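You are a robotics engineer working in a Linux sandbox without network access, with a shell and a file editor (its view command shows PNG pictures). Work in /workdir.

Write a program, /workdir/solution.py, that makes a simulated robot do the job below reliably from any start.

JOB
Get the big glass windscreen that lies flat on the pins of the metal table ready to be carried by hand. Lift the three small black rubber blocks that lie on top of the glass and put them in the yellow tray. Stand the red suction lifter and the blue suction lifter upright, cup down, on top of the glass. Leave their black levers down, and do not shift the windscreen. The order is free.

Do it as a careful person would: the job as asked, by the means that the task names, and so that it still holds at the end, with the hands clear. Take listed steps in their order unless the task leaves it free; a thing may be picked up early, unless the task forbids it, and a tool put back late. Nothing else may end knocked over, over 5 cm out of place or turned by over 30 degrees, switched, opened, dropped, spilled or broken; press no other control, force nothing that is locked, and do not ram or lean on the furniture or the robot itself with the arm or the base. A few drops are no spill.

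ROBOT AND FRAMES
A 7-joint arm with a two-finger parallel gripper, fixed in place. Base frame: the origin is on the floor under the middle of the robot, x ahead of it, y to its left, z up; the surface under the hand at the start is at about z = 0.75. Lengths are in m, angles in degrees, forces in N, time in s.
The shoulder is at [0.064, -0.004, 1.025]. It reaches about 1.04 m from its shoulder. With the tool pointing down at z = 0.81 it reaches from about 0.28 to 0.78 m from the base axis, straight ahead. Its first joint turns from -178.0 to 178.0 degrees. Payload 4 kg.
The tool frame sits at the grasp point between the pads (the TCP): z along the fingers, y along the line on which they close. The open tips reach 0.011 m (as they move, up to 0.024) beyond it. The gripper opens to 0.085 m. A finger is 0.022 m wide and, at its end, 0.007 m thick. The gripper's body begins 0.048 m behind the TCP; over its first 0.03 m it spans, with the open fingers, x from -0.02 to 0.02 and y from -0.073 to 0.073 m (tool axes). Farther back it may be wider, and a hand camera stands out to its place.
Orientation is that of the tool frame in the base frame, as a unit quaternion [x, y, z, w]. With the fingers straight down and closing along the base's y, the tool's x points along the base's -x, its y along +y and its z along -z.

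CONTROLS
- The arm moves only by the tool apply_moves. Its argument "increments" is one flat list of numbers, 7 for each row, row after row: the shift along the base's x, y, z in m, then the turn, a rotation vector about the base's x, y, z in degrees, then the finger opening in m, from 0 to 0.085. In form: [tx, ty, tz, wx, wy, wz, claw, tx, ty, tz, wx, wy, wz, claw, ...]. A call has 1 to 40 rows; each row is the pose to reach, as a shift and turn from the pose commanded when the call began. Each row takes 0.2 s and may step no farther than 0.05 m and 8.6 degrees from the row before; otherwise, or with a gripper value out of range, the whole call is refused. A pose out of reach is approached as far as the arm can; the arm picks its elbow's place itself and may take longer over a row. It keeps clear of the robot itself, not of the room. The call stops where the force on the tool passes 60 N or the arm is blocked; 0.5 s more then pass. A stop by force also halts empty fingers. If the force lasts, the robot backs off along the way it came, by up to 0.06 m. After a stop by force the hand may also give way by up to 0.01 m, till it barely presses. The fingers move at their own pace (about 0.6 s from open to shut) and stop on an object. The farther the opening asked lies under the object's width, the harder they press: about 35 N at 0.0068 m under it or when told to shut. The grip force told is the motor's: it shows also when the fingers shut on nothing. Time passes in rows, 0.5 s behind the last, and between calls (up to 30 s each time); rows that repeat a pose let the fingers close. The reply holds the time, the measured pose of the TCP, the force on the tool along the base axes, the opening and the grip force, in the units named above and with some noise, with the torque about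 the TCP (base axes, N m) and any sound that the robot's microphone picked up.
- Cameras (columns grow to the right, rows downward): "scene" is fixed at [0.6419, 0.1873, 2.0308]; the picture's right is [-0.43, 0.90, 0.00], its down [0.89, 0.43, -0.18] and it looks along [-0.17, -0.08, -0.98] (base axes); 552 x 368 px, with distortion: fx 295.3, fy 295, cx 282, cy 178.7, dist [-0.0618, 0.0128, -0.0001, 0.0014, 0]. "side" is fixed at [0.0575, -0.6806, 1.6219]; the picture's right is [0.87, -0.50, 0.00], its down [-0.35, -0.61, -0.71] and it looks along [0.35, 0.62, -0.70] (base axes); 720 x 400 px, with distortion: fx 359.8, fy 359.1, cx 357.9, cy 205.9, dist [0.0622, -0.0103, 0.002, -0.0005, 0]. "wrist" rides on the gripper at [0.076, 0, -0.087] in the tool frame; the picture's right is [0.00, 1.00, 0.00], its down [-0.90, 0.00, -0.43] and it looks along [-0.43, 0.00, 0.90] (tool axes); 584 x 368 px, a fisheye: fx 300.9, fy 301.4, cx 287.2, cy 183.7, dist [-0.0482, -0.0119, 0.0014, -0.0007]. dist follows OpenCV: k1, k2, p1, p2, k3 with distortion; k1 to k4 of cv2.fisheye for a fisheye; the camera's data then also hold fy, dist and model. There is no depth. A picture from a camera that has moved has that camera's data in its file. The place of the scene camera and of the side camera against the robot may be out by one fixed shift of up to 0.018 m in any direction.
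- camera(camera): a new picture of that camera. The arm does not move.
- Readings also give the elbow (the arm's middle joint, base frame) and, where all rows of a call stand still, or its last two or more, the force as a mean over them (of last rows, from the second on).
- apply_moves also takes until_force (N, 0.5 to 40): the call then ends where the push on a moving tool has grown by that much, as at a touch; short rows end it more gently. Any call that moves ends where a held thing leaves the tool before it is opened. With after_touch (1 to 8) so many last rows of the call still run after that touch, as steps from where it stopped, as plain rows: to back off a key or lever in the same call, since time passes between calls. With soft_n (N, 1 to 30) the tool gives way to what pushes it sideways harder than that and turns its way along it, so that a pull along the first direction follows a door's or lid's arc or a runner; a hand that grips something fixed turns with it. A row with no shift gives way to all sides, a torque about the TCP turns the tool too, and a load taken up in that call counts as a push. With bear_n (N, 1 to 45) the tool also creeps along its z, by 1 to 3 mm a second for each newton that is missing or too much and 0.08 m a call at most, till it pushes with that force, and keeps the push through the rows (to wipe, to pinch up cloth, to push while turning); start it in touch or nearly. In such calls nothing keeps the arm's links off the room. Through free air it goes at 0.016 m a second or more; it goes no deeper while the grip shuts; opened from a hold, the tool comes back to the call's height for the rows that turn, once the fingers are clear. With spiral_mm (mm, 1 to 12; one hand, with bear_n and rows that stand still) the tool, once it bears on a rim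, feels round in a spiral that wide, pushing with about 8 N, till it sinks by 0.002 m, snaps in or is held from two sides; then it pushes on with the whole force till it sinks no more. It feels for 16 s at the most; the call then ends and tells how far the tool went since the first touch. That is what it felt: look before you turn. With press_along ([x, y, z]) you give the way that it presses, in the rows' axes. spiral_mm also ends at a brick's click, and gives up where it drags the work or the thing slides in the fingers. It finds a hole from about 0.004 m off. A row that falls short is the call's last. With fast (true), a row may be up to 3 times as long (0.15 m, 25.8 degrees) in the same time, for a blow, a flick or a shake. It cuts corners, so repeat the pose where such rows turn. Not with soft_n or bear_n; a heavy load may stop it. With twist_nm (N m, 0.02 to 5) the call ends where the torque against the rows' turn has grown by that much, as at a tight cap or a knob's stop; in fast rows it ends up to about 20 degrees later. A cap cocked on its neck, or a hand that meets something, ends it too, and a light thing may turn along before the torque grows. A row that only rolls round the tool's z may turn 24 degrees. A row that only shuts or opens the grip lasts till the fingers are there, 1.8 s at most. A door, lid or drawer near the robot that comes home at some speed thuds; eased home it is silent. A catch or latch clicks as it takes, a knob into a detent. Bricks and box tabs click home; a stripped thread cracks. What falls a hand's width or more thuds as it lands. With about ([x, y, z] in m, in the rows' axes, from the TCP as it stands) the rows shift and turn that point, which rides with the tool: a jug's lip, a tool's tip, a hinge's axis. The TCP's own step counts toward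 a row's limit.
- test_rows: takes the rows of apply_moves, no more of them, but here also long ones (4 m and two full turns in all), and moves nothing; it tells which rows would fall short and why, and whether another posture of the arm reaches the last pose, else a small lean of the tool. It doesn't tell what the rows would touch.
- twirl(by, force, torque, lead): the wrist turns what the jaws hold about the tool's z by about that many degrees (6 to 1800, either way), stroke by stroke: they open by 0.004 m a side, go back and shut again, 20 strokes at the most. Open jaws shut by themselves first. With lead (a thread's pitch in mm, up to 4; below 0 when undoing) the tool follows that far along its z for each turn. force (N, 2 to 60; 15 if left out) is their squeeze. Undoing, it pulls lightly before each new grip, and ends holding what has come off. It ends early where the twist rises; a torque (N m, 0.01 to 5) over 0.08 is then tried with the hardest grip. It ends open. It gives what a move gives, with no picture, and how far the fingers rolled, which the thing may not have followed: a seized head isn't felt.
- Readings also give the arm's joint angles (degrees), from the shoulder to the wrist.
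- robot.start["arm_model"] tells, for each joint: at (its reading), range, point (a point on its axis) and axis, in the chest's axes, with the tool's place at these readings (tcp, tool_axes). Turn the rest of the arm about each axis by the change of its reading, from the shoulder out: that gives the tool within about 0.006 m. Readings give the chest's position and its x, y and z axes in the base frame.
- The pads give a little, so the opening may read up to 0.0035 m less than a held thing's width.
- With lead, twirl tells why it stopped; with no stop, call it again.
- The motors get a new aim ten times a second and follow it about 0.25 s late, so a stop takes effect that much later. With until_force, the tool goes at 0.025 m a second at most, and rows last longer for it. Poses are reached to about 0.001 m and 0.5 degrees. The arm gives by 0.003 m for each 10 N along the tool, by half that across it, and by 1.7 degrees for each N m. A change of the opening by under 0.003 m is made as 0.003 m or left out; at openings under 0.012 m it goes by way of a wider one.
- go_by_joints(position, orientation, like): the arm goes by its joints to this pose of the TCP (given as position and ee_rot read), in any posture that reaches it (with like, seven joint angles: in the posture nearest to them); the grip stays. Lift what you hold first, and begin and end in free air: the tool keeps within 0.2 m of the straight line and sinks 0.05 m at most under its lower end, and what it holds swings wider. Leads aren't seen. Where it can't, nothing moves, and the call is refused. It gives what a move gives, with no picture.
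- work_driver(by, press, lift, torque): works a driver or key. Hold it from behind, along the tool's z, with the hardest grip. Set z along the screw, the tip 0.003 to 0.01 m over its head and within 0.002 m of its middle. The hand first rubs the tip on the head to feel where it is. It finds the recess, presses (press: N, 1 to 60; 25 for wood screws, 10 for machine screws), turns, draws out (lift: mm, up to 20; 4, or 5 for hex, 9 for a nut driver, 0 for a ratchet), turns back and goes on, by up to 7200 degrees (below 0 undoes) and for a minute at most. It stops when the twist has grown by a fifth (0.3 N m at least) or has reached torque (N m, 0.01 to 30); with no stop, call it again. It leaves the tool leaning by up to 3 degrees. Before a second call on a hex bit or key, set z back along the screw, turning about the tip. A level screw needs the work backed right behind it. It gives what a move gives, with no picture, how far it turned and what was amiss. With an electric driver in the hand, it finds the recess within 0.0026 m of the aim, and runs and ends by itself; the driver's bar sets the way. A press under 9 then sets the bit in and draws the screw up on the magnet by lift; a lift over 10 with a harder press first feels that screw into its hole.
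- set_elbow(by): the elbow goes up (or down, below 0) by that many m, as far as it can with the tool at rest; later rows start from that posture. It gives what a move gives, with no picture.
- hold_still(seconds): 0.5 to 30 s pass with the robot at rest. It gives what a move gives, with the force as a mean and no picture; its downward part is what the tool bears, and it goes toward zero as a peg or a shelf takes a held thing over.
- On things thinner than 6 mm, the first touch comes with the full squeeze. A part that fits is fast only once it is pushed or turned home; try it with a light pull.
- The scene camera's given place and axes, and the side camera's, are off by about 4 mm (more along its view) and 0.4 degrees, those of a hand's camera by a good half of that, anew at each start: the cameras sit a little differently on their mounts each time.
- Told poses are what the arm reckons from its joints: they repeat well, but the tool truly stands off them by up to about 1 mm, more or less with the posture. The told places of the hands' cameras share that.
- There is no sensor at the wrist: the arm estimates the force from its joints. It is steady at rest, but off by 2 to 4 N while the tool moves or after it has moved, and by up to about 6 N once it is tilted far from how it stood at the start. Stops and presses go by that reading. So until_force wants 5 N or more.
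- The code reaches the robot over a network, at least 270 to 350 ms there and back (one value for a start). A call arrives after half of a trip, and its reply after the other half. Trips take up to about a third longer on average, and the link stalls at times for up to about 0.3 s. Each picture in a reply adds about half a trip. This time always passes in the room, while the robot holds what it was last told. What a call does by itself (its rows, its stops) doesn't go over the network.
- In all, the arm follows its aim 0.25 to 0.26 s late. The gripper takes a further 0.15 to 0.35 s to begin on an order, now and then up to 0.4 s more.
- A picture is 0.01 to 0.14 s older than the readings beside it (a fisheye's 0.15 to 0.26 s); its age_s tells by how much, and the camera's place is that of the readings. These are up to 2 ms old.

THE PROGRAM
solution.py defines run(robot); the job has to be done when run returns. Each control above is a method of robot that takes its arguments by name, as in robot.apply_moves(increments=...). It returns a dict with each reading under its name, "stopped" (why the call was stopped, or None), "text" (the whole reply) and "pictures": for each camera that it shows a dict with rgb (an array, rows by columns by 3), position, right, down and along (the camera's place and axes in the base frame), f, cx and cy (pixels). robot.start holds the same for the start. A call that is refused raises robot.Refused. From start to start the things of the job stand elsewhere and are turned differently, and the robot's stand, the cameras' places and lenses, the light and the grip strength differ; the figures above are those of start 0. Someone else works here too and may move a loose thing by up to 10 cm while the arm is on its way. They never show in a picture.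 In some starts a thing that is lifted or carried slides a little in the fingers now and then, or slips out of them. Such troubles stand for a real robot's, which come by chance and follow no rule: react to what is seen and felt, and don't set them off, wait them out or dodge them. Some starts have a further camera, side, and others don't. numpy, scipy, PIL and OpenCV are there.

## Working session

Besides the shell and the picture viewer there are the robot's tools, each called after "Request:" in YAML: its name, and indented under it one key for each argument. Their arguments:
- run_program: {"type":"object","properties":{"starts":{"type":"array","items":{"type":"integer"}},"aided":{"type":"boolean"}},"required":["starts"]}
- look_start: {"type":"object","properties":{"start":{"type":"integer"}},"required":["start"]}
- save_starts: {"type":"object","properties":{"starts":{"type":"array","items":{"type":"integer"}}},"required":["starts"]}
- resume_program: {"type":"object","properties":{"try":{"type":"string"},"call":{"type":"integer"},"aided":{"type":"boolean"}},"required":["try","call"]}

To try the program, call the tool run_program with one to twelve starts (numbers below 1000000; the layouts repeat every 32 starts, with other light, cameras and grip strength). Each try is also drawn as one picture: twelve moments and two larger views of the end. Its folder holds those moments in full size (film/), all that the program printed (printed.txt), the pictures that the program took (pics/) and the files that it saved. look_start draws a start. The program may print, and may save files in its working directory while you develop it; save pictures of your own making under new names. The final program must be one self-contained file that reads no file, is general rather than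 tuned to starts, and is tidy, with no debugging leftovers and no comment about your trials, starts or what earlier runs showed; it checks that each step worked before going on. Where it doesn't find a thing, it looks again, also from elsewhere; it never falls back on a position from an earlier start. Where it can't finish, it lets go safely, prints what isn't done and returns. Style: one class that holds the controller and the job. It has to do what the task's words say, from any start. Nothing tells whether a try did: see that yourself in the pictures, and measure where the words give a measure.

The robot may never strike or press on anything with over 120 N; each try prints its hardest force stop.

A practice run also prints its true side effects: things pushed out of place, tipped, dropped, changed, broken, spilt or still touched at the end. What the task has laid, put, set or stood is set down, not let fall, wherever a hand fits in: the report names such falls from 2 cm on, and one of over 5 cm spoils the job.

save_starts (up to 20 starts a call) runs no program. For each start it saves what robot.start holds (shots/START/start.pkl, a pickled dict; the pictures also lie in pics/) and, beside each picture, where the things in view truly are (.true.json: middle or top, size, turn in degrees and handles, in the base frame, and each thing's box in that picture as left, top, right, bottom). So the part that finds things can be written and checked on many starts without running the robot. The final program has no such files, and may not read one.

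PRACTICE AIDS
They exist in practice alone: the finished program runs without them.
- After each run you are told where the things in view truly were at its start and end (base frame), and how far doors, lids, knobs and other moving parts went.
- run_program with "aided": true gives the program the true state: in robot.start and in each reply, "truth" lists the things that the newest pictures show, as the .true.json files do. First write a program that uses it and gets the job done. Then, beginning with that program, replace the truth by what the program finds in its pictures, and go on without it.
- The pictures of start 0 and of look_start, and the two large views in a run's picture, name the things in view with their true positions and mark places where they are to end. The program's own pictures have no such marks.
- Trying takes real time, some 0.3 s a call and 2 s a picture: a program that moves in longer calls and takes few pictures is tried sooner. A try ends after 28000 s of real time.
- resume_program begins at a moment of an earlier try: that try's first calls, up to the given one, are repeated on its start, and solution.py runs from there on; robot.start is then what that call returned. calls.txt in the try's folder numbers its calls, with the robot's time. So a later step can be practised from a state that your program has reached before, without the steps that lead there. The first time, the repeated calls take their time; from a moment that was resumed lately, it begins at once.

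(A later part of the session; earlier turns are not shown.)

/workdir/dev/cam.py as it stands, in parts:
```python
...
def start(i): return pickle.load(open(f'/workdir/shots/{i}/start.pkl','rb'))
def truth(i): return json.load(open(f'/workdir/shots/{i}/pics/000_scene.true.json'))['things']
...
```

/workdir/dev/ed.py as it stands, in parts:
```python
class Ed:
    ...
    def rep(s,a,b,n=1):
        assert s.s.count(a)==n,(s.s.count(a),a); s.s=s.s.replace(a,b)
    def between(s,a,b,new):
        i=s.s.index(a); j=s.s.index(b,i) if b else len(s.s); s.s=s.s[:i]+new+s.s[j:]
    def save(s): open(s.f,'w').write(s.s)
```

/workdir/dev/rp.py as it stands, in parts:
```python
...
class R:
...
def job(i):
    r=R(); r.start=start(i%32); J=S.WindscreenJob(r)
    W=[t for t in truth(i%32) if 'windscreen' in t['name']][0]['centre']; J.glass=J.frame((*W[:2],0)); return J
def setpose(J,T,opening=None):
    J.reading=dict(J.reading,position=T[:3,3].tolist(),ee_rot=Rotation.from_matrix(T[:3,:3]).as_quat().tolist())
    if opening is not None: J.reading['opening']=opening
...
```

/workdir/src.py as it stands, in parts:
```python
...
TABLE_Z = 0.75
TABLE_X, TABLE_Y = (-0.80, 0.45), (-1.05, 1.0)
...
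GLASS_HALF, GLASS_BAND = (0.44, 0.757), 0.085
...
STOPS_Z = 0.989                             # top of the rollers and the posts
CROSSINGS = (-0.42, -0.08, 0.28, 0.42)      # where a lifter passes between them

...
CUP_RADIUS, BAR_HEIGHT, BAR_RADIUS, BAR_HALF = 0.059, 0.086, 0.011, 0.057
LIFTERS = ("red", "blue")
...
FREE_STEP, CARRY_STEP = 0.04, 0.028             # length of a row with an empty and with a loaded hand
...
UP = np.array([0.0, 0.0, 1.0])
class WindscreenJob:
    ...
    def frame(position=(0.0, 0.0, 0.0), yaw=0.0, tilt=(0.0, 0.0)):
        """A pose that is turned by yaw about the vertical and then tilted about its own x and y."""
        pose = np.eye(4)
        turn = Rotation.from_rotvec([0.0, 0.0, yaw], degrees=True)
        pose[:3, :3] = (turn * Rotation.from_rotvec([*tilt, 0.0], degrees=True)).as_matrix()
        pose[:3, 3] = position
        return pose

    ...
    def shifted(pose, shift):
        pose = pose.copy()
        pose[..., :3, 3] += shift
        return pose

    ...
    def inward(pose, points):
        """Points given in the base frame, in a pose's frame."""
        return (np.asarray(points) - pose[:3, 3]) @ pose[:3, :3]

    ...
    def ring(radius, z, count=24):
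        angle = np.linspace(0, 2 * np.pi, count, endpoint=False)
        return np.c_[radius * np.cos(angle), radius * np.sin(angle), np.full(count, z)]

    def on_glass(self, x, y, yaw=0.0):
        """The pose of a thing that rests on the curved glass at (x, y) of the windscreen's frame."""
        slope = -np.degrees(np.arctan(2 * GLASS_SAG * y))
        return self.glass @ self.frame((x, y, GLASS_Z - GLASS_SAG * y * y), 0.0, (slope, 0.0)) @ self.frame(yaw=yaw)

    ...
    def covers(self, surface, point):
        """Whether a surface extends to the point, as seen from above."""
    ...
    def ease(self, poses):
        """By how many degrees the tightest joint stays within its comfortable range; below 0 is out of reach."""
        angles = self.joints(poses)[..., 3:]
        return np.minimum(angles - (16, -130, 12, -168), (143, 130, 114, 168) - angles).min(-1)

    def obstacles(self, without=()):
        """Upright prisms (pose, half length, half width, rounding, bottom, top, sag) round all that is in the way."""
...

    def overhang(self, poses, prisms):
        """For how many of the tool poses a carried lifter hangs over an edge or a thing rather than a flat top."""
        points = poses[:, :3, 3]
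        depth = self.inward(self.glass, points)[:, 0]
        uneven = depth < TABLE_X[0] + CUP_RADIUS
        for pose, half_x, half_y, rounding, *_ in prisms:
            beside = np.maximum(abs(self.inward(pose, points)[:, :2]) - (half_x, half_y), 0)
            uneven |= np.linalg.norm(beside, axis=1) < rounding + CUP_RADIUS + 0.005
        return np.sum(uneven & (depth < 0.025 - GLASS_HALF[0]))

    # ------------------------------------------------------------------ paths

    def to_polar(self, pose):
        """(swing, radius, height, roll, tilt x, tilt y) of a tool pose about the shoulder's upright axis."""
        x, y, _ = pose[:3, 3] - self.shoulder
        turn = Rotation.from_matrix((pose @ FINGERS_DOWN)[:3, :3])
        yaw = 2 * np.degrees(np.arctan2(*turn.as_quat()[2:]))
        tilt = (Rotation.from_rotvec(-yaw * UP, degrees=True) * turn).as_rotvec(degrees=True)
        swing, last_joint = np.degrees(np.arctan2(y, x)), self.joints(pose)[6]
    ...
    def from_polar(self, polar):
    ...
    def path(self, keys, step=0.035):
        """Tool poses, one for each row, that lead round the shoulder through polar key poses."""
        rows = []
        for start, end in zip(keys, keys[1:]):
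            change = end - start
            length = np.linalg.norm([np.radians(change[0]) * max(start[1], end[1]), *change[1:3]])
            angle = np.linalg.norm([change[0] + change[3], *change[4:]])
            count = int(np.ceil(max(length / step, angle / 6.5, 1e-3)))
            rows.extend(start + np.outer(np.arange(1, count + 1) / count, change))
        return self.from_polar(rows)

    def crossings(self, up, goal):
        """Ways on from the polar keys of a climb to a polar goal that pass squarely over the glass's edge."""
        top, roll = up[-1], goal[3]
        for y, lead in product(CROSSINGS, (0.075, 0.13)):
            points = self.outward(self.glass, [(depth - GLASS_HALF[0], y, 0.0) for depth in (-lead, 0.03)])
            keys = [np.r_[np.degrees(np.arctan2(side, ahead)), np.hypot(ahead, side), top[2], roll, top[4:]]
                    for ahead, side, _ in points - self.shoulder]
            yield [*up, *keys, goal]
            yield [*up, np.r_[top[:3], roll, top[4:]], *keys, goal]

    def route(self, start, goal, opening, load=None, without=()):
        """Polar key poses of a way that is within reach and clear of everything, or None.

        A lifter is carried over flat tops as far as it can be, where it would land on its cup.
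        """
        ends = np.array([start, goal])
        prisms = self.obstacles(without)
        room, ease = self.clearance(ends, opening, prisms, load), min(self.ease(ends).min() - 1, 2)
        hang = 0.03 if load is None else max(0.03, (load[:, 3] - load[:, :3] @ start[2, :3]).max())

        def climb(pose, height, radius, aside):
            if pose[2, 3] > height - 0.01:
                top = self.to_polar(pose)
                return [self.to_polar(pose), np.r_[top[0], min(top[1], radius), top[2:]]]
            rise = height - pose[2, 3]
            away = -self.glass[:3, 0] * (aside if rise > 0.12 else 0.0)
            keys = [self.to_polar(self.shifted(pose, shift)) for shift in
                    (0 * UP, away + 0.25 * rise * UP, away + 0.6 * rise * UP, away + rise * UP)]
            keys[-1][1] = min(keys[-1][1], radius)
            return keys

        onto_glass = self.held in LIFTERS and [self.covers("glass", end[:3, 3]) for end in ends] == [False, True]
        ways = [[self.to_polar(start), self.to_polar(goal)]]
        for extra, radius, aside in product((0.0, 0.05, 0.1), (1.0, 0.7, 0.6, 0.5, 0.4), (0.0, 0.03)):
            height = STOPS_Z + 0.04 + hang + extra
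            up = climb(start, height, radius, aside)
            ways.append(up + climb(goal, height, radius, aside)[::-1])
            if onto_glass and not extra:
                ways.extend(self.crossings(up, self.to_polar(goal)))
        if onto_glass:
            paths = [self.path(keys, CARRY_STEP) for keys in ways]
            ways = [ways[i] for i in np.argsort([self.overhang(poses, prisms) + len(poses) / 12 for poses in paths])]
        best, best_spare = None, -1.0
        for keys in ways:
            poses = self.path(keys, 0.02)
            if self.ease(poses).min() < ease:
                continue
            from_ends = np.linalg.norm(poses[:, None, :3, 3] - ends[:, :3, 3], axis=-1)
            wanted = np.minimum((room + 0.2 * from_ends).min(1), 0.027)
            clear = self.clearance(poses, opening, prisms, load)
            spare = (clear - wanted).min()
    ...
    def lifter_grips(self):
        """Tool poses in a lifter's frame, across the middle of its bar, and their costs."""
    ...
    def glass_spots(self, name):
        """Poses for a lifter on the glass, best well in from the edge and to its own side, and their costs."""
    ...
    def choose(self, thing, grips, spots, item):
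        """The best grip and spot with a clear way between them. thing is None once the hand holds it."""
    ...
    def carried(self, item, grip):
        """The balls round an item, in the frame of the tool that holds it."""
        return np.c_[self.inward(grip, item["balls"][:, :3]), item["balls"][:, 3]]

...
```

```bash
cd /workdir; sed -n 680,1000p src.py
```

```text
        """Poses for a block on the tray's floor, and their costs."""
        spots = list(product(np.linspace(-0.056, 0.056, 5), np.linspace(-0.036, 0.036, 3), range(0, 360, 15)))
        poses = np.array([self.things["tray"] @ self.frame((x, y, TRAY_FLOOR), yaw) for x, y, yaw in spots])
        costs = np.zeros(len(spots))
        for block in self.blocks["tray"]:
            costs += np.maximum(0, 0.052 - np.linalg.norm(poses[:, :3, 3] - block[:3, 3], axis=1)) / 0.012
        return poses, costs

    def glass_spots(self, name):
        """Poses for a lifter on the glass, best well in from the edge and to its own side, and their costs."""
        others = [self.things[other][:3, 3] for other in LIFTERS if other != name and other in self.things]
        own = self.inward(self.glass, self.things[name][:3, 3])[1]
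        side = np.sign(own - (self.inward(self.glass, others[0])[1] if others else 0.0))
        spots = list(product(np.arange(0.1, 0.25, 0.02), np.arange(-0.26, 0.27, 0.04)))
        turns = np.array([self.frame(yaw=yaw) for yaw in range(0, 360, 15)])
        poses = np.array([self.on_glass(depth - GLASS_HALF[0], y) for depth, y in spots])
        costs = np.array([((0.24 - depth) / 0.07) ** 2 + ((y - 0.18 * side) / 0.1) ** 2 for depth, y in spots])
        for other in others:
            costs += 100 * (np.linalg.norm(poses[:, :3, 3] - other, axis=1) < 0.2)
        return (poses[:, None] @ turns).reshape(-1, 4, 4), np.repeat(costs, len(turns))

    def choose(self, thing, grips, spots, item):
        """The best grip and spot with a clear way between them. thing is None once the hand holds it."""
        (grips, grip_costs), (spots, spot_costs) = grips, spots
        prisms = self.obstacles((item["name"], "glass"))
        merits = -grip_costs
        if thing is not None:
            picks = thing @ grips
            hovers = self.backed(picks, item["standoff"])
            below = () if thing[2, 3] < GLASS_Z - 0.1 else ("glass",)
            near = self.obstacles((item["name"], *below))
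            merits = merits - self.effort(picks) + np.min([self.merit(poses, item["opening"], near) for poses in
                                                           (picks, (picks + hovers) / 2, hovers)], 0)
        kept = np.argsort(-merits)[:60]
        places = spots @ grips[kept, None]
        ease = np.minimum(self.ease(places), self.ease(self.shifted(places, HOVER * UP)))
        merits = merits[kept, None] - spot_costs + np.minimum(ease / 15 - 1, 0) - 100 * (ease < 0)
        options = []
        for index, row, merit in zip(kept, places, merits):
            best = np.argsort(-merit)[:150]
            room = self.clearance(row[best], item["release"], prisms, self.carried(item, grips[index]))
            total = merit[best] + 2 * np.minimum(room / 0.025 - 1, 0) - 100 * (room < 0.002)
            options += [(total[i], index, row[best[i]]) for i in np.argsort(-total)[:3 if thing is not None else 12]]
        for total, index, place in sorted(options, key=lambda option: -option[0])[:60]:
            start = self.pose if thing is None else self.shifted(thing @ grips[index], LIFT * UP)
            if total > -50 and self.route(start, self.shifted(place, HOVER * UP), item["release"],
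                                          self.carried(item, grips[index]), (item["name"],)) is not None:
                return grips[index], place
        raise RuntimeError(f"no way to carry the {self.label(item['name'])} was found")

    def carried(self, item, grip):
        """The balls round an item, in the frame of the tool that holds it."""
        return np.c_[self.inward(grip, item["balls"][:, :3]), item["balls"][:, 3]]

    @staticmethod
    def label(name):
        return f"{name} lifter" if name in LIFTERS else name

    # ------------------------------------------------------------------ picking and placing

    def pick(self, item, thing, locate, grips, spots):
        """Closes in on a thing while locate(last pose) finds it unmoved, grips it and lifts it. Returns the grip."""
        label = self.label(item["name"])
        self.grip = item["opening"]
        for looks in range(TRIES):
            grip, _ = self.choose(thing, grips, spots(), item)
            hover = self.backed(thing @ grip, item["standoff"])
            distance, angle = self.gap(self.pose, hover)
            if not looks or distance > 0.025 or angle > 20:
                self.travel(hover)
                thing = locate(thing)
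                continue
            self.send(self.path([self.to_polar(pose) for pose in (
                self.pose, self.backed(thing @ grip, 0.075), self.backed(thing @ grip, item["guard"]))], 0.02))
            before, thing = thing, locate(thing)
            distance, angle = self.gap(before, thing)
            if distance < 0.007 and angle < 8:
                break
            self.slide(hover)
        else:
            raise RuntimeError(f"the {label} keeps moving")
        goal = thing @ grip
        if self.slide(goal, 0.005, until_force=TOUCH_N + 2) and self.gap(self.pose, goal)[0] > 0.004:
            self.slide(hover)
            raise RuntimeError(f"the fingers met something on the way to the {label}")
        self.set_grip(0.0)
        if not item["widths"][0] < self.reading["opening"] < item["widths"][1]:
            self.set_grip(item["opening"])
            self.slide(hover)
            raise RuntimeError(f"the fingers missed the {label}")
        grip = np.linalg.inv(thing) @ self.pose
        self.held, self.load = item["name"], self.carried(item, grip)
        self.slide(self.shifted(self.pose, LIFT * UP), 0.008)
        return grip

    def set_down(self, item, lowest):
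        """Lowers the held thing towards a height of the TCP until it rests, lets go and draws back."""
        above = self.pose
        if not self.slide(self.shifted(above, (lowest - above[2, 3]) * UP), 0.004, until_force=TOUCH_N):
            self.slide(above)
            raise RuntimeError(f"nothing bore the {self.label(self.held)}")
        self.held = self.load = None
        self.set_grip(item["release"])
        self.slide(self.backed(self.pose, 0.06), 0.012)

    def deliver(self, item, bring):
        """Sets the held thing down where bring() takes it; failing that, back where it was taken from."""
        origin = self.pose
        for _ in range(ROUNDS):
            try:
                return self.set_down(item, bring()[2, 3] - 0.02)
            except self.setbacks as setback:
                if not self.held:
                    raise
                self.recover(setback)
        try:
            self.travel(origin)
        finally:
            if self.held:
                self.set_down(item, TABLE_Z)
        raise RuntimeError(f"the {self.label(item['name'])} couldn't be placed")

    def move_block(self, surface):
        """Takes one of the blocks that were last seen on a surface into the tray."""
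        item = {"name": "block", "widths": (0.008, 0.022), "opening": 0.046, "release": 0.03, "standoff": 0.09,
                "guard": 0.035, "balls": np.array([(x, 0.0, BLOCK_SIZE[2] / 2, 0.011) for x in (-0.008, 0.008)])}

        def locate(before):
            found = self.find_blocks(self.look()[0], surface)
            distances = [self.gap(pose, before)[0] for pose in found]
            if min(distances, default=np.inf) > 0.13:
                raise RuntimeError("the block isn't where it was")
            block = found.pop(np.argmin(distances))
            return block if self.gap(block, before)[1] < 90 else block @ self.frame(yaw=180)

        def bring():
            self.search("tray")
            tray = self.things["tray"]
            _, place = self.choose(None, (grip[None], np.zeros(1)), self.tray_spots(), item)
            self.travel(self.shifted(place, HOVER * UP))
            if not self.tray_stays(tray):
                raise RuntimeError("the tray has moved")
            return place

        grip = self.pick(item, self.blocks[surface].pop(0), locate, self.block_grips(), self.tray_spots)
        self.deliver(item, bring)

    def tray_stays(self, tray):
        """Whether what the hand camera shows of the tray fits a pose."""
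        pic = self.picture()
        height, width = pic["open"].shape
        drawn = self.draw(pic, self.tray_shape(), tray, np.array([0, 0, width, height]))
        return self.overlap(drawn, self.coloured(pic, "tray"), pic["open"] * (pic["hsv"][..., 2] > 70)) > 0.86

    def move_lifter(self, name):
        """Takes a lifter by its bar and stands it on the glass."""
        balls = [(*point, 0.016) for point in self.ring(0.045, 0.015, 12)]
        balls += [(0.0, -0.068, 0.039, 0.017), (-0.047, 0.0, BAR_HEIGHT, 0.013), (0.047, 0.0, BAR_HEIGHT, 0.013)]
        item = {"name": name, "widths": (0.016, 0.027), "opening": 0.052, "release": 0.046, "standoff": 0.11,
                "guard": 0.05, "balls": np.array(balls)}

        def locate(_):
            if name not in self.look()[1]:
                raise RuntimeError(f"the {name} lifter isn't where it was")
            return self.things[name]

        def bring():
            _, place = self.choose(None, (grip[None], np.zeros(1)), spots, item)
            self.travel(self.shifted(place, HOVER * UP))
            self.things[name] = place @ np.linalg.inv(grip)
            return place

        self.fallen.discard(name)
        spots = self.glass_spots(name)
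        grip = self.pick(item, self.things[name], locate, self.lifter_grips(), lambda: spots)
        self.deliver(item, bring)

    # ------------------------------------------------------------------ the job

    def survey(self):
        """Finds the windscreen from above its near edge, and the things round it."""
        first = [self.prepare(self.reading["pictures"][camera]) for camera in ("scene", "wrist")]
        pics = []
        side = 1 if self.pose[1, 3] > 0 else -1
        for radius, height in ((0.47, 1.2), (0.55, 1.16), (0.4, 1.24)):
            for swing in (32 * side, 0, -32 * side):
                self.swing_to(self.from_polar([(swing, radius, height, 0, 0, -20)])[0])
                pics.append(self.picture())
            side = -side
            self.glass = self.find_glass(pics)
            if self.glass is not None:
                break
        else:
            raise LookupError("the windscreen wasn't found")
        for pic, name in product(first + pics, ("tray", *LIFTERS)):
            self.find(pic, name)

    def areas(self, surface):
        """The arguments of views that together cover what the arm reaches of the glass or the table."""
        if surface == "glass":
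            return [(self.on_glass(x, y), (0.1, 0.24), 0.32) for x, y in ((-0.33, -0.02), (-0.3, 0.25), (-0.3, -0.25))]
        return [(self.glass @ self.frame((-0.64, y, TABLE_Z)), (0.12, 0.24), 0.4) for y in (0, 0.35, 0.7, -0.35, -0.7)]

    def search(self, name):
        """Brings the tray or a lifter into the hand camera's view, looking wider if it isn't where it was."""
        def views():
            half, distance = (TRAY_HALF, 0.36) if name == "tray" else ((0.08, 0.08), 0.33)
            if name in self.things:
                yield self.things[name], half, distance
            if self.find(self.picture("scene"), name) is not None:
                yield self.things[name], half, distance
            yield from self.areas("table") + self.areas("glass")

        for view in views():
            pic, shown = self.view(*view)
            if name in shown and self.gap(self.things[name], view[0])[0] > 0.06:
                pic, shown = self.view(self.things[name], (0.08, 0.08), 0.36)
            if name in shown:
                if name == "tray":
                    self.find_blocks(pic, "tray")
                return
        raise LookupError(f"the {self.label(name)} wasn't found")

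    def search_block(self):
        """Looks for a block outside the tray; returns the surface that it lies on."""
        views = self.areas("glass") + self.areas("table")
        if self.lost_block is not None:
            views.insert(0, (self.lost_block, (0.08, 0.08), 0.33))
            self.lost_block = None
        for view in views:
            pic, _ = self.view(*view)
            surface = "glass" if view[0][2, 3] > GLASS_Z - 0.1 else "table"
            if self.find_blocks(pic, surface):
                return surface
        raise LookupError("no further block was found")

    def is_done(self, part):
        """Looks whether the tray holds all blocks, or whether a lifter stands on the glass."""
        self.search(part)
        if part == "tray":
            return len(self.blocks["tray"]) >= BLOCK_COUNT
        return self.things[part][2, 3] > GLASS_Z - 0.1 and part not in self.fallen

    def work_on(self, part):
        """Works on a part of the job until it is seen to be done; returns whether it is."""
        for _ in range(TRIES):
            try:
                if self.is_done(part):
                    return True
                if part == "tray":
                    self.move_block(self.search_block())
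                else:
                    self.move_lifter(part)
                self.bias = np.zeros(2)
            except self.setbacks as setback:
                self.recover(setback)
                if isinstance(setback, LookupError):
                    break
        return False

    def run(self):
        done = dict.fromkeys(("tray", *LIFTERS), False)
        try:
            self.survey()
            for lap in range(ROUNDS):
                for part in done:
                    done[part] = self.work_on(part)
                if lap and all(done.values()):
                    break
            self.withdraw()
        except self.setbacks as setback:
            print(f"Stopped: {setback}.")
        if not done["tray"]:
            print(f"Not done: only {len(self.blocks['tray'])} of the {BLOCK_COUNT} blocks were seen in the tray.")
        for name in LIFTERS:
            if not done[name]:
                print(f"Not done: the {name} lifter wasn't seen standing on the glass.")
        if all(done.values()):
            print("Done: the blocks lie in the tray and both lifters stand on the glass.")


def run(robot):
    WindscreenJob(robot).run()
```

```bash
cd /workdir; cat dev/t10.py; cat dev/rp.py; cat dev/ed.py; cat dev/debug_tail.py; cat dev/build.sh; ls runs | tail -30
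```

```text
from rp import *
import src_v8,time
from multiprocessing import Pool
def one(i):
    J=job(i); T=truth(i)
    L=sorted([t for t in T if t['name']=='suction lifter'],key=lambda t:-t['centre'][1])
    for n,t in zip(S.LIFTERS,L): J.things[n]=J.frame((*t['centre'][:2],0.75),t['yaw'])
    t=[t for t in T if 'top' in t][0]; J.things['tray']=J.frame((*t['top'][:2],0.75),t['yaw'])
    balls = [(*point, 0.016) for point in J.ring(0.045, 0.015, 12)]+[(0.0, -0.068, 0.039, 0.017), (-0.047, 0.0, .086, 0.013), (0.047, 0.0, .086, 0.013)]
    out=[]
    for n in S.LIFTERS:
        setpose(J,J.from_polar([(0,0.47,1.2,0,0,-20)])[0],0.046)
        item = {"name": n, "opening": 0.052, "release": 0.046,"standoff": 0.11, "guard": 0.05, "balls": np.array(balls)}
        g,p=J.choose(J.things[n],J.lifter_grips(),J.glass_spots(n),item)
        J.held=n; load=J.carried(item,g); start=J.shifted(J.things[n]@g,S.LIFT*S.UP); r=[]
        for cls in (src_v8.WindscreenJob,S.WindscreenJob):
            t0=time.time(); keys=cls.route(J,start,J.shifted(p,S.HOVER*S.UP),0.022,load); dt=time.time()-t0
            P=J.path(keys,0.028); r.append((J.overhang(P,J.obstacles()),len(P),P[:,:3,3]-J.glass[:3,3],dt,J.ease(P).min()))
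        J.held=None; J.things[n]=p@np.linalg.inv(g); out.append(r)
    return out
if __name__=='__main__':
    with Pool(2) as P: res=sum(P.map(one,range(32)),[])
    for k in (0,1): print('rows over edges',np.mean([r[k][0] for r in res]),'rows',np.mean([r[k][1] for r in res]),'time',np.mean([r[k][3] for r in res]),'ease',np.percentile([r[k][4] for r in res],[0,10,50]))
    print([(int(r[0][0]),int(r[1][0])) for r in res])
    im=np.full((2*400,1000,3),255,np.uint8)
    for k in (0,1):
        px=lambda x,y:(int(500-y*600),int(k*400+20+(-0.15-x)*560))
        cv2.line(im,px(-.44,-.757),px(-.44,.757),(0,0,0)); cv2.line(im,px(-.8,-.8),px(-.8,.8),(0,0,0))
        for c in S.ROLLERS+S.POSTS: cv2.circle(im,px(*c),19,(0,0,0),2)
        cv2.rectangle(im,px(-.513,-.34),px(-.453,.21),(0,0,0))
        for j,r in enumerate(res): cv2.polylines(im,[np.array([px(*p[:2]) for p in r[k][2]])],False,(255,0,0) if j%2 else (0,0,255))
    cv2.imwrite('/tmp/g.png',im)
"""Replay helper: pictures of a run with the readings that go with them."""
import sys,re,glob,json,ast; sys.path.insert(0,'/workdir'); sys.path.insert(0,'/workdir/dev')
from cam import *
import src as S
from scipy.spatial.transform import Rotation
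np.set_printoptions(suppress=True,linewidth=200,precision=4)
class R:
    class Refused(Exception): pass
def job(i):
    r=R(); r.start=start(i%32); J=S.WindscreenJob(r)
    W=[t for t in truth(i%32) if 'windscreen' in t['name']][0]['centre']; J.glass=J.frame((*W[:2],0)); return J
def setpose(J,T,opening=None):
    J.reading=dict(J.reading,position=T[:3,3].tolist(),ee_rot=Rotation.from_matrix(T[:3,:3]).as_quat().tolist())
    if opening is not None: J.reading['opening']=opening
def wrist(J,f,opening):
    c=load(f); C=np.array([c['right'],c['down'],c['along']]).T
    s=J.robot.start; w=s['pictures']['wrist']; R0=Rotation.from_quat(s['ee_rot']).as_matrix()
    A=R0.T@np.array([w['right'],w['down'],w['along']]).T; l=R0.T@(np.array(w['position'])-s['position'])
    T=np.eye(4); T[:3,:3]=Rotation.from_matrix(C@A.T).as_matrix(); T[:3,3]=np.array(c['position'])-T[:3,:3]@l
    setpose(J,T,opening); return J.prepare(c)
class Ed:
    def __init__(s,f='/workdir/src.py'): s.f=f; s.s=open(f).read()
    def rep(s,a,b,n=1):
        assert s.s.count(a)==n,(s.s.count(a),a); s.s=s.s.replace(a,b)
    def between(s,a,b,new):
        i=s.s.index(a); j=s.s.index(b,i) if b else len(s.s); s.s=s.s[:i]+new+s.s[j:]
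    def save(s): open(s.f,'w').write(s.s)


# ---------------------------------------------------------------- debugging wrapper (development only)
class Logged(WindscreenJob):
    def __init__(self, robot):
        job = self

        class Proxy:
            start, Refused = robot.start, robot.Refused

            def __getattr__(self, name):
                def call(**kw):
                    r = getattr(robot, name)(**kw)
                    job.log(name, kw, r)
                    return r
                return call
        self.last = {}
        super().__init__(Proxy())

    def note(self, *words):
        print(f"[{self.reading['time_s']:.0f}]", *words)

    def log(self, name, kw, r):
        if "position" in r:
            skip = ("text", "time_s", "position", "ee_rot", "force", "mean force", "torque", "opening", "grip_force", "joint angles", "elbow", "chest position", "chest axes", "truth", "pictures", "joints allow a turn about the tool's z of")
            extra = {k: v for k, v in r.items() if k not in skip and v is not None}
            opts = {k: v for k, v in kw.items() if k not in ("increments", "position", "orientation", "like")}
            print(f"[{r['time_s']:.0f}]   at", r["position"], "F", r.get("mean force", r["force"]), "o", r["opening"], r["grip_force"], "q", r["joint angles"], name, opts, extra)
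        if "truth" in r:
            pose = self.pose
            if "position" in r:
                pose[:3, :3] = Rotation.from_quat(r["ee_rot"]).as_matrix()
                pose[:3, 3] = r["position"]
            for t in r["truth"]:
                if "centre" in t and "size" in t and self.held and np.linalg.norm(np.array(t["centre"]) - pose[:3, 3]) < 0.08:
                    print("        truth in hand", t["name"], self.inward(pose, t["centre"]).round(4), t.get("tilt"), t.get("foot_top_z"))

    def find_glass(self, pics):
        g = super().find_glass(pics)
        self.note("glass", None if g is None else g[:2, 3].round(4))
        return g

    def match(self, *a, **k):
        fit = super().match(*a, **k)
        self.fits.append((fit[0][:3, 3].round(4).tolist(), round(float(np.degrees(np.arctan2(fit[0][1, 0], fit[0][0, 0]))), 1), round(float(fit[1]), 3), round(float(fit[2]), 2)))
        return fit

    def find(self, pic, name):
        self.fits = []
        r = super().find(pic, name)
        if self.fits:
            self.note("  see", name, r is not None, self.fits)
        return r

    def find_blocks(self, pic, surface):
        self.fits = []
        r = super().find_blocks(pic, surface)
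        self.note("  see blocks", surface, len(r), self.fits)
        return r

    def choose(self, thing, grips, spots, item):
        grip, place = super().choose(thing, grips, spots, item)
        self.note("choice", item["name"], None if thing is None else self.to_polar(thing @ grip).round(2).tolist(), self.to_polar(place).round(2).tolist())
        self.place = place
        return grip, place

    def tray_stays(self, tray):
        keep = self.overlap
        self.overlap = lambda *a: (self.note("tray stays", keep(*a)), keep(*a))[1]
        r = super().tray_stays(tray)
        del self.overlap
        return r

        if opening and self.grip == 0 and hasattr(self, "place"):
            self.note("release at", round(self.pose[2, 3] - self.place[2, 3], 4), self.reading["force"])
        super().set_grip(opening)


def run(robot):
    import contextlib, sys, traceback
    with open("log.txt", "w") as f, contextlib.redirect_stdout(f):
        try:
            Logged(robot).run()
        except Exception:
            traceback.print_exc(file=f)
            raise
    for line in open("log.txt"):
        if line.startswith(("Setback", "Done", "Not done", "Stopped")):
            print(line.strip()[:90])
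#!/bin/bash
cd /workdir
if [ "$1" = debug ]; then cat src.py dev/debug_tail.py > solution.py; else cp src.py solution.py; fi
python -m py_compile solution.py && python -m pyflakes src.py 2>/dev/null; wc -l solution.py
008_start1
008_start5
008_start8
009_start11
009_start5
009_start8
010_start25
010_start26
010_start27
010_start28
010_start29
010_start30
010_start31
010_start32
010_start33
010_start34
010_start35
010_start36
011_start37
011_start38
011_start39
011_start40
011_start41
011_start42
011_start43
011_start44
011_start45
011_start46
011_start59
011_start63
```

View /workdir/start0/pics/000_side.png

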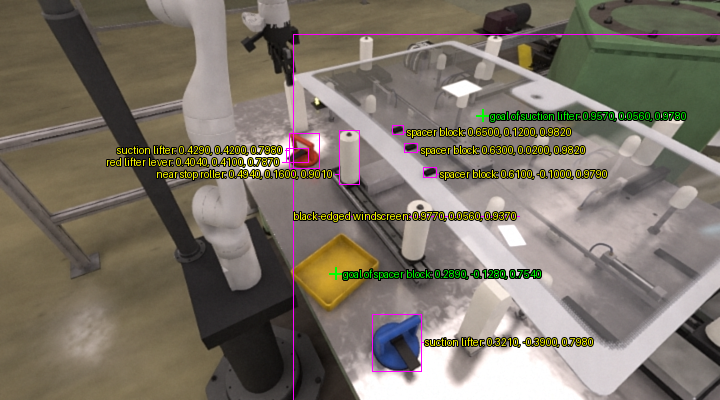

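View /workdir/start0/pics/000_scene.png

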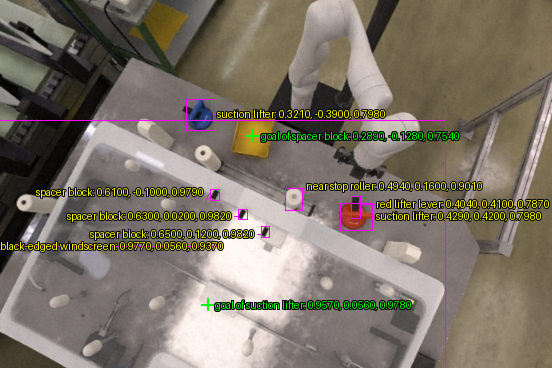

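```bash
cd /workdir; cp src.py dev/src_v9.py; cat > /tmp/e.py <<'EOF'
import sys; sys.path.insert(0,'/workdir/dev')
from ed import Ed
e=Ed()
e.rep('''CROSSINGS = (-0.42, -0.08, 0.28, 0.42)      # where a lifter passes between them''',
'''CROSSINGS = (-0.4, -0.12, -0.04, 0.26, 0.32, 0.38, 0.44)    # where a lifter passes between them''')
e.between('''    def overhang(self, poses, prisms):''','''    # ------------------------------------------------------------------ paths''',
'''    def exposure(self, poses, prisms, hang):
        """A cost for carrying a lifter through tool poses: it grows with the drop below and over edges and things."""
        points = poses[:, :3, 3]
        depth = self.inward(self.glass, points)[:, 0]
        uneven = depth < TABLE_X[0] + CUP_RADIUS
        for pose, half_x, half_y, rounding, *_ in prisms:
            beside = np.maximum(abs(self.inward(pose, points)[:, :2]) - (half_x, half_y), 0)
            uneven |= np.linalg.norm(beside, axis=1) < rounding + CUP_RADIUS + 0.005
        drop = np.clip((points[:, 2] - hang - TABLE_Z - 0.1) / 0.15, 0, 1)
        return np.sum(0.08 + (drop + 0.7 * uneven) * (depth < 0.025 - GLASS_HALF[0]))

''')
e.between('''    def crossings(self, up, goal):''','''    def route(self, start''',
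'''    def crossings(self, start, goal, hang):
        """Polar ways from the table to the glass: low to a spot before a gap, up there, and squarely over the edge."""
        def key(point, roll):
            x, y, _ = point - self.shoulder
            return np.r_[np.degrees(np.arctan2(y, x)), np.hypot(x, y), point[2], roll, start[4:]]

        for y, lead, roll, rise in product(CROSSINGS, (0.09, 0.11, 0.14), (start[3], goal[3]), (0.0, 0.04)):
            top, over = (self.on_glass(depth - GLASS_HALF[0], y)[:3, 3] + (hang + 0.036) * UP for depth in (-lead, 0.04))
            low = start + rise * np.eye(6)[2]
            yield [start, low, key(np.r_[top[:2], low[2]], roll), key(top, roll), key(over, roll), goal]

''')
e.rep('''        A lifter is carried over flat tops as far as it can be, where it would land on its cup.
''','''        A lifter is carried low over flat tops as far as it can be, where it would land on its cup.
''')
e.between('''        onto_glass = self.held in LIFTERS''','''        best, best_spare = None, -1.0''',
'''        ways = [[self.to_polar(start), self.to_polar(goal)]]
        for extra, radius, aside in product((0.0, 0.05, 0.1), (1.0, 0.7, 0.6, 0.5, 0.4), (0.0, 0.03)):
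            height = STOPS_Z + 0.04 + hang + extra
            ways.append(climb(start, height, radius, aside) + climb(goal, height, radius, aside)[::-1])
        if self.held in LIFTERS and [self.covers("glass", end[:3, 3]) for end in ends] == [False, True]:
            ways.extend(self.crossings(*ways[0], hang))
            ways.sort(key=lambda keys: self.exposure(self.path(keys, CARRY_STEP), prisms, hang))
''')
e.rep('''        for start, end in zip(keys, keys[1:]):
            change = end - start
''','''        for start, end in zip(keys, keys[1:]):
            change = end - start
''')
e.rep("count = int(np.ceil(max(length / step, angle / 6.5, 1e-3)))","count = int(np.ceil(max(length / step, angle / 6.5, 1e-3)))")
e.save()
EOF
python /tmp/e.py
cat > dev/t10.py <<'EOF'
from rp import *
import src_v9,time
from multiprocessing import Pool
def one(i):
    J=job(i); T=truth(i)
    r=R(); r.start=J.robot.start; O=src_v9.WindscreenJob(r); O.glass=J.glass; O.things=J.things
    L=sorted([t for t in T if t['name']=='suction lifter'],key=lambda t:-t['centre'][1])
    for n,t in zip(S.LIFTERS,L): J.things[n]=J.frame((*t['centre'][:2],0.75),t['yaw'])
    t=[t for t in T if 'top' in t][0]; J.things['tray']=J.frame((*t['top'][:2],0.75),t['yaw'])
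    balls = [(*point, 0.016) for point in J.ring(0.045, 0.015, 12)]+[(0.0, -0.068, 0.039, 0.017), (-0.047, 0.0, .086, 0.013), (0.047, 0.0, .086, 0.013)]
    out=[]
    for n in S.LIFTERS:
        setpose(J,J.from_polar([(0,0.47,1.2,0,0,-20)])[0],0.046)
        item = {"name": n, "opening": 0.052, "release": 0.046,"standoff": 0.11, "guard": 0.05, "balls": np.array(balls)}
        g,p=J.choose(J.things[n],J.lifter_grips(),J.glass_spots(n),item)
        J.held=O.held=n; load=J.carried(item,g); start=J.shifted(J.things[n]@g,S.LIFT*S.UP); r=[]; hang=g[2,3]
        for K in (O,J):
            t0=time.time(); keys=K.route(start,J.shifted(p,S.HOVER*S.UP),0.022,load); dt=time.time()-t0
            P=J.path(keys,0.028); Q=P[:,:3,3]-J.glass[:3,3]
            high=np.sum((Q[:,2]-hang-0.75>0.15)&(Q[:,0]<-0.415))
            r.append((J.exposure(P,J.obstacles(),hang),len(P),Q,dt,J.ease(P).min(),high,(Q[:,2]-hang-.75).max()))
        J.held=None; J.things[n]=p@np.linalg.inv(g); out.append(r)
    return out
if __name__=='__main__':
    with Pool(2) as P: res=sum(P.map(one,range(32)),[])
    for k in (0,1): print('exposure',np.mean([r[k][0] for r in res]),'rows',np.mean([r[k][1] for r in res]),'high rows',np.mean([r[k][5] for r in res]),'top',np.mean([r[k][6] for r in res]),'time',np.mean([r[k][3] for r in res]),'ease',np.percentile([r[k][4] for r in res],[0,10,50]))
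    print([(int(r[0][5]),int(r[1][5])) for r in res])
    im=np.full((2*400,1000,3),255,np.uint8)
    for k in (0,1):
        px=lambda x,y:(int(500-y*600),int(k*400+20+(-0.15-x)*560))
        cv2.line(im,px(-.44,-.757),px(-.44,.757),(0,0,0)); cv2.line(im,px(-.8,-.8),px(-.8,.8),(0,0,0))
        for c in S.ROLLERS+S.POSTS: cv2.circle(im,px(*c),19,(0,0,0),2)
        cv2.rectangle(im,px(-.513,-.34),px(-.453,.21),(0,0,0))
        for j,r in enumerate(res):
            Q=r[k][2]
            for a,b in zip(Q,Q[1:]): cv2.line(im,px(*a[:2]),px(*b[:2]),(0,0,255) if a[2]>0.99 and a[0]<-.415 else (0,160,0))
    cv2.imwrite('/tmp/g.png',im)
EOF
cd dev; time python t10.py
```

```text
exposure 25.087135416666662 rows 37.6875 high rows 20.828125 top 0.2799999999999999 time 0.2466404102742672 ease [ 2.3473  5.3121 15.6696]
exposure 15.925119925595236 rows 35.4375 high rows 10.984375 top 0.2754250574178376 time 0.21320580318570137 ease [ 2.6007  5.5759 12.4109]
[(26, 9), (17, 10), (18, 8), (15, 15), (20, 8), (17, 10), (20, 14), (25, 10), (33, 16), (21, 10), (17, 8), (24, 17), (16, 8), (17, 10), (19, 8), (33, 17), (29, 9), (18, 10), (16, 8), (20, 10), (18, 8), (16, 10), (17, 8), (19, 10), (26, 9), (31, 9), (26, 8), (19, 16), (19, 8), (17, 10), (13, 13), (15, 16), (24, 8), (19, 10), (21, 8), (21, 10), (25, 13), (22, 12), (18, 8), (19, 10), (16, 9), (19, 10), (15, 8), (20, 19), (29, 8), (14, 14), (13, 8), (30, 10), (19, 8), (20, 16), (15, 8), (24, 14), (21, 10), (31, 14), (13, 13), (19, 18), (27, 8), (26, 14), (17, 17), (15, 15), (21, 8), (36, 17), (26, 8), (21, 10)]
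real	0m45.425s
user	1m22.585s
sys	0m2.756s
```

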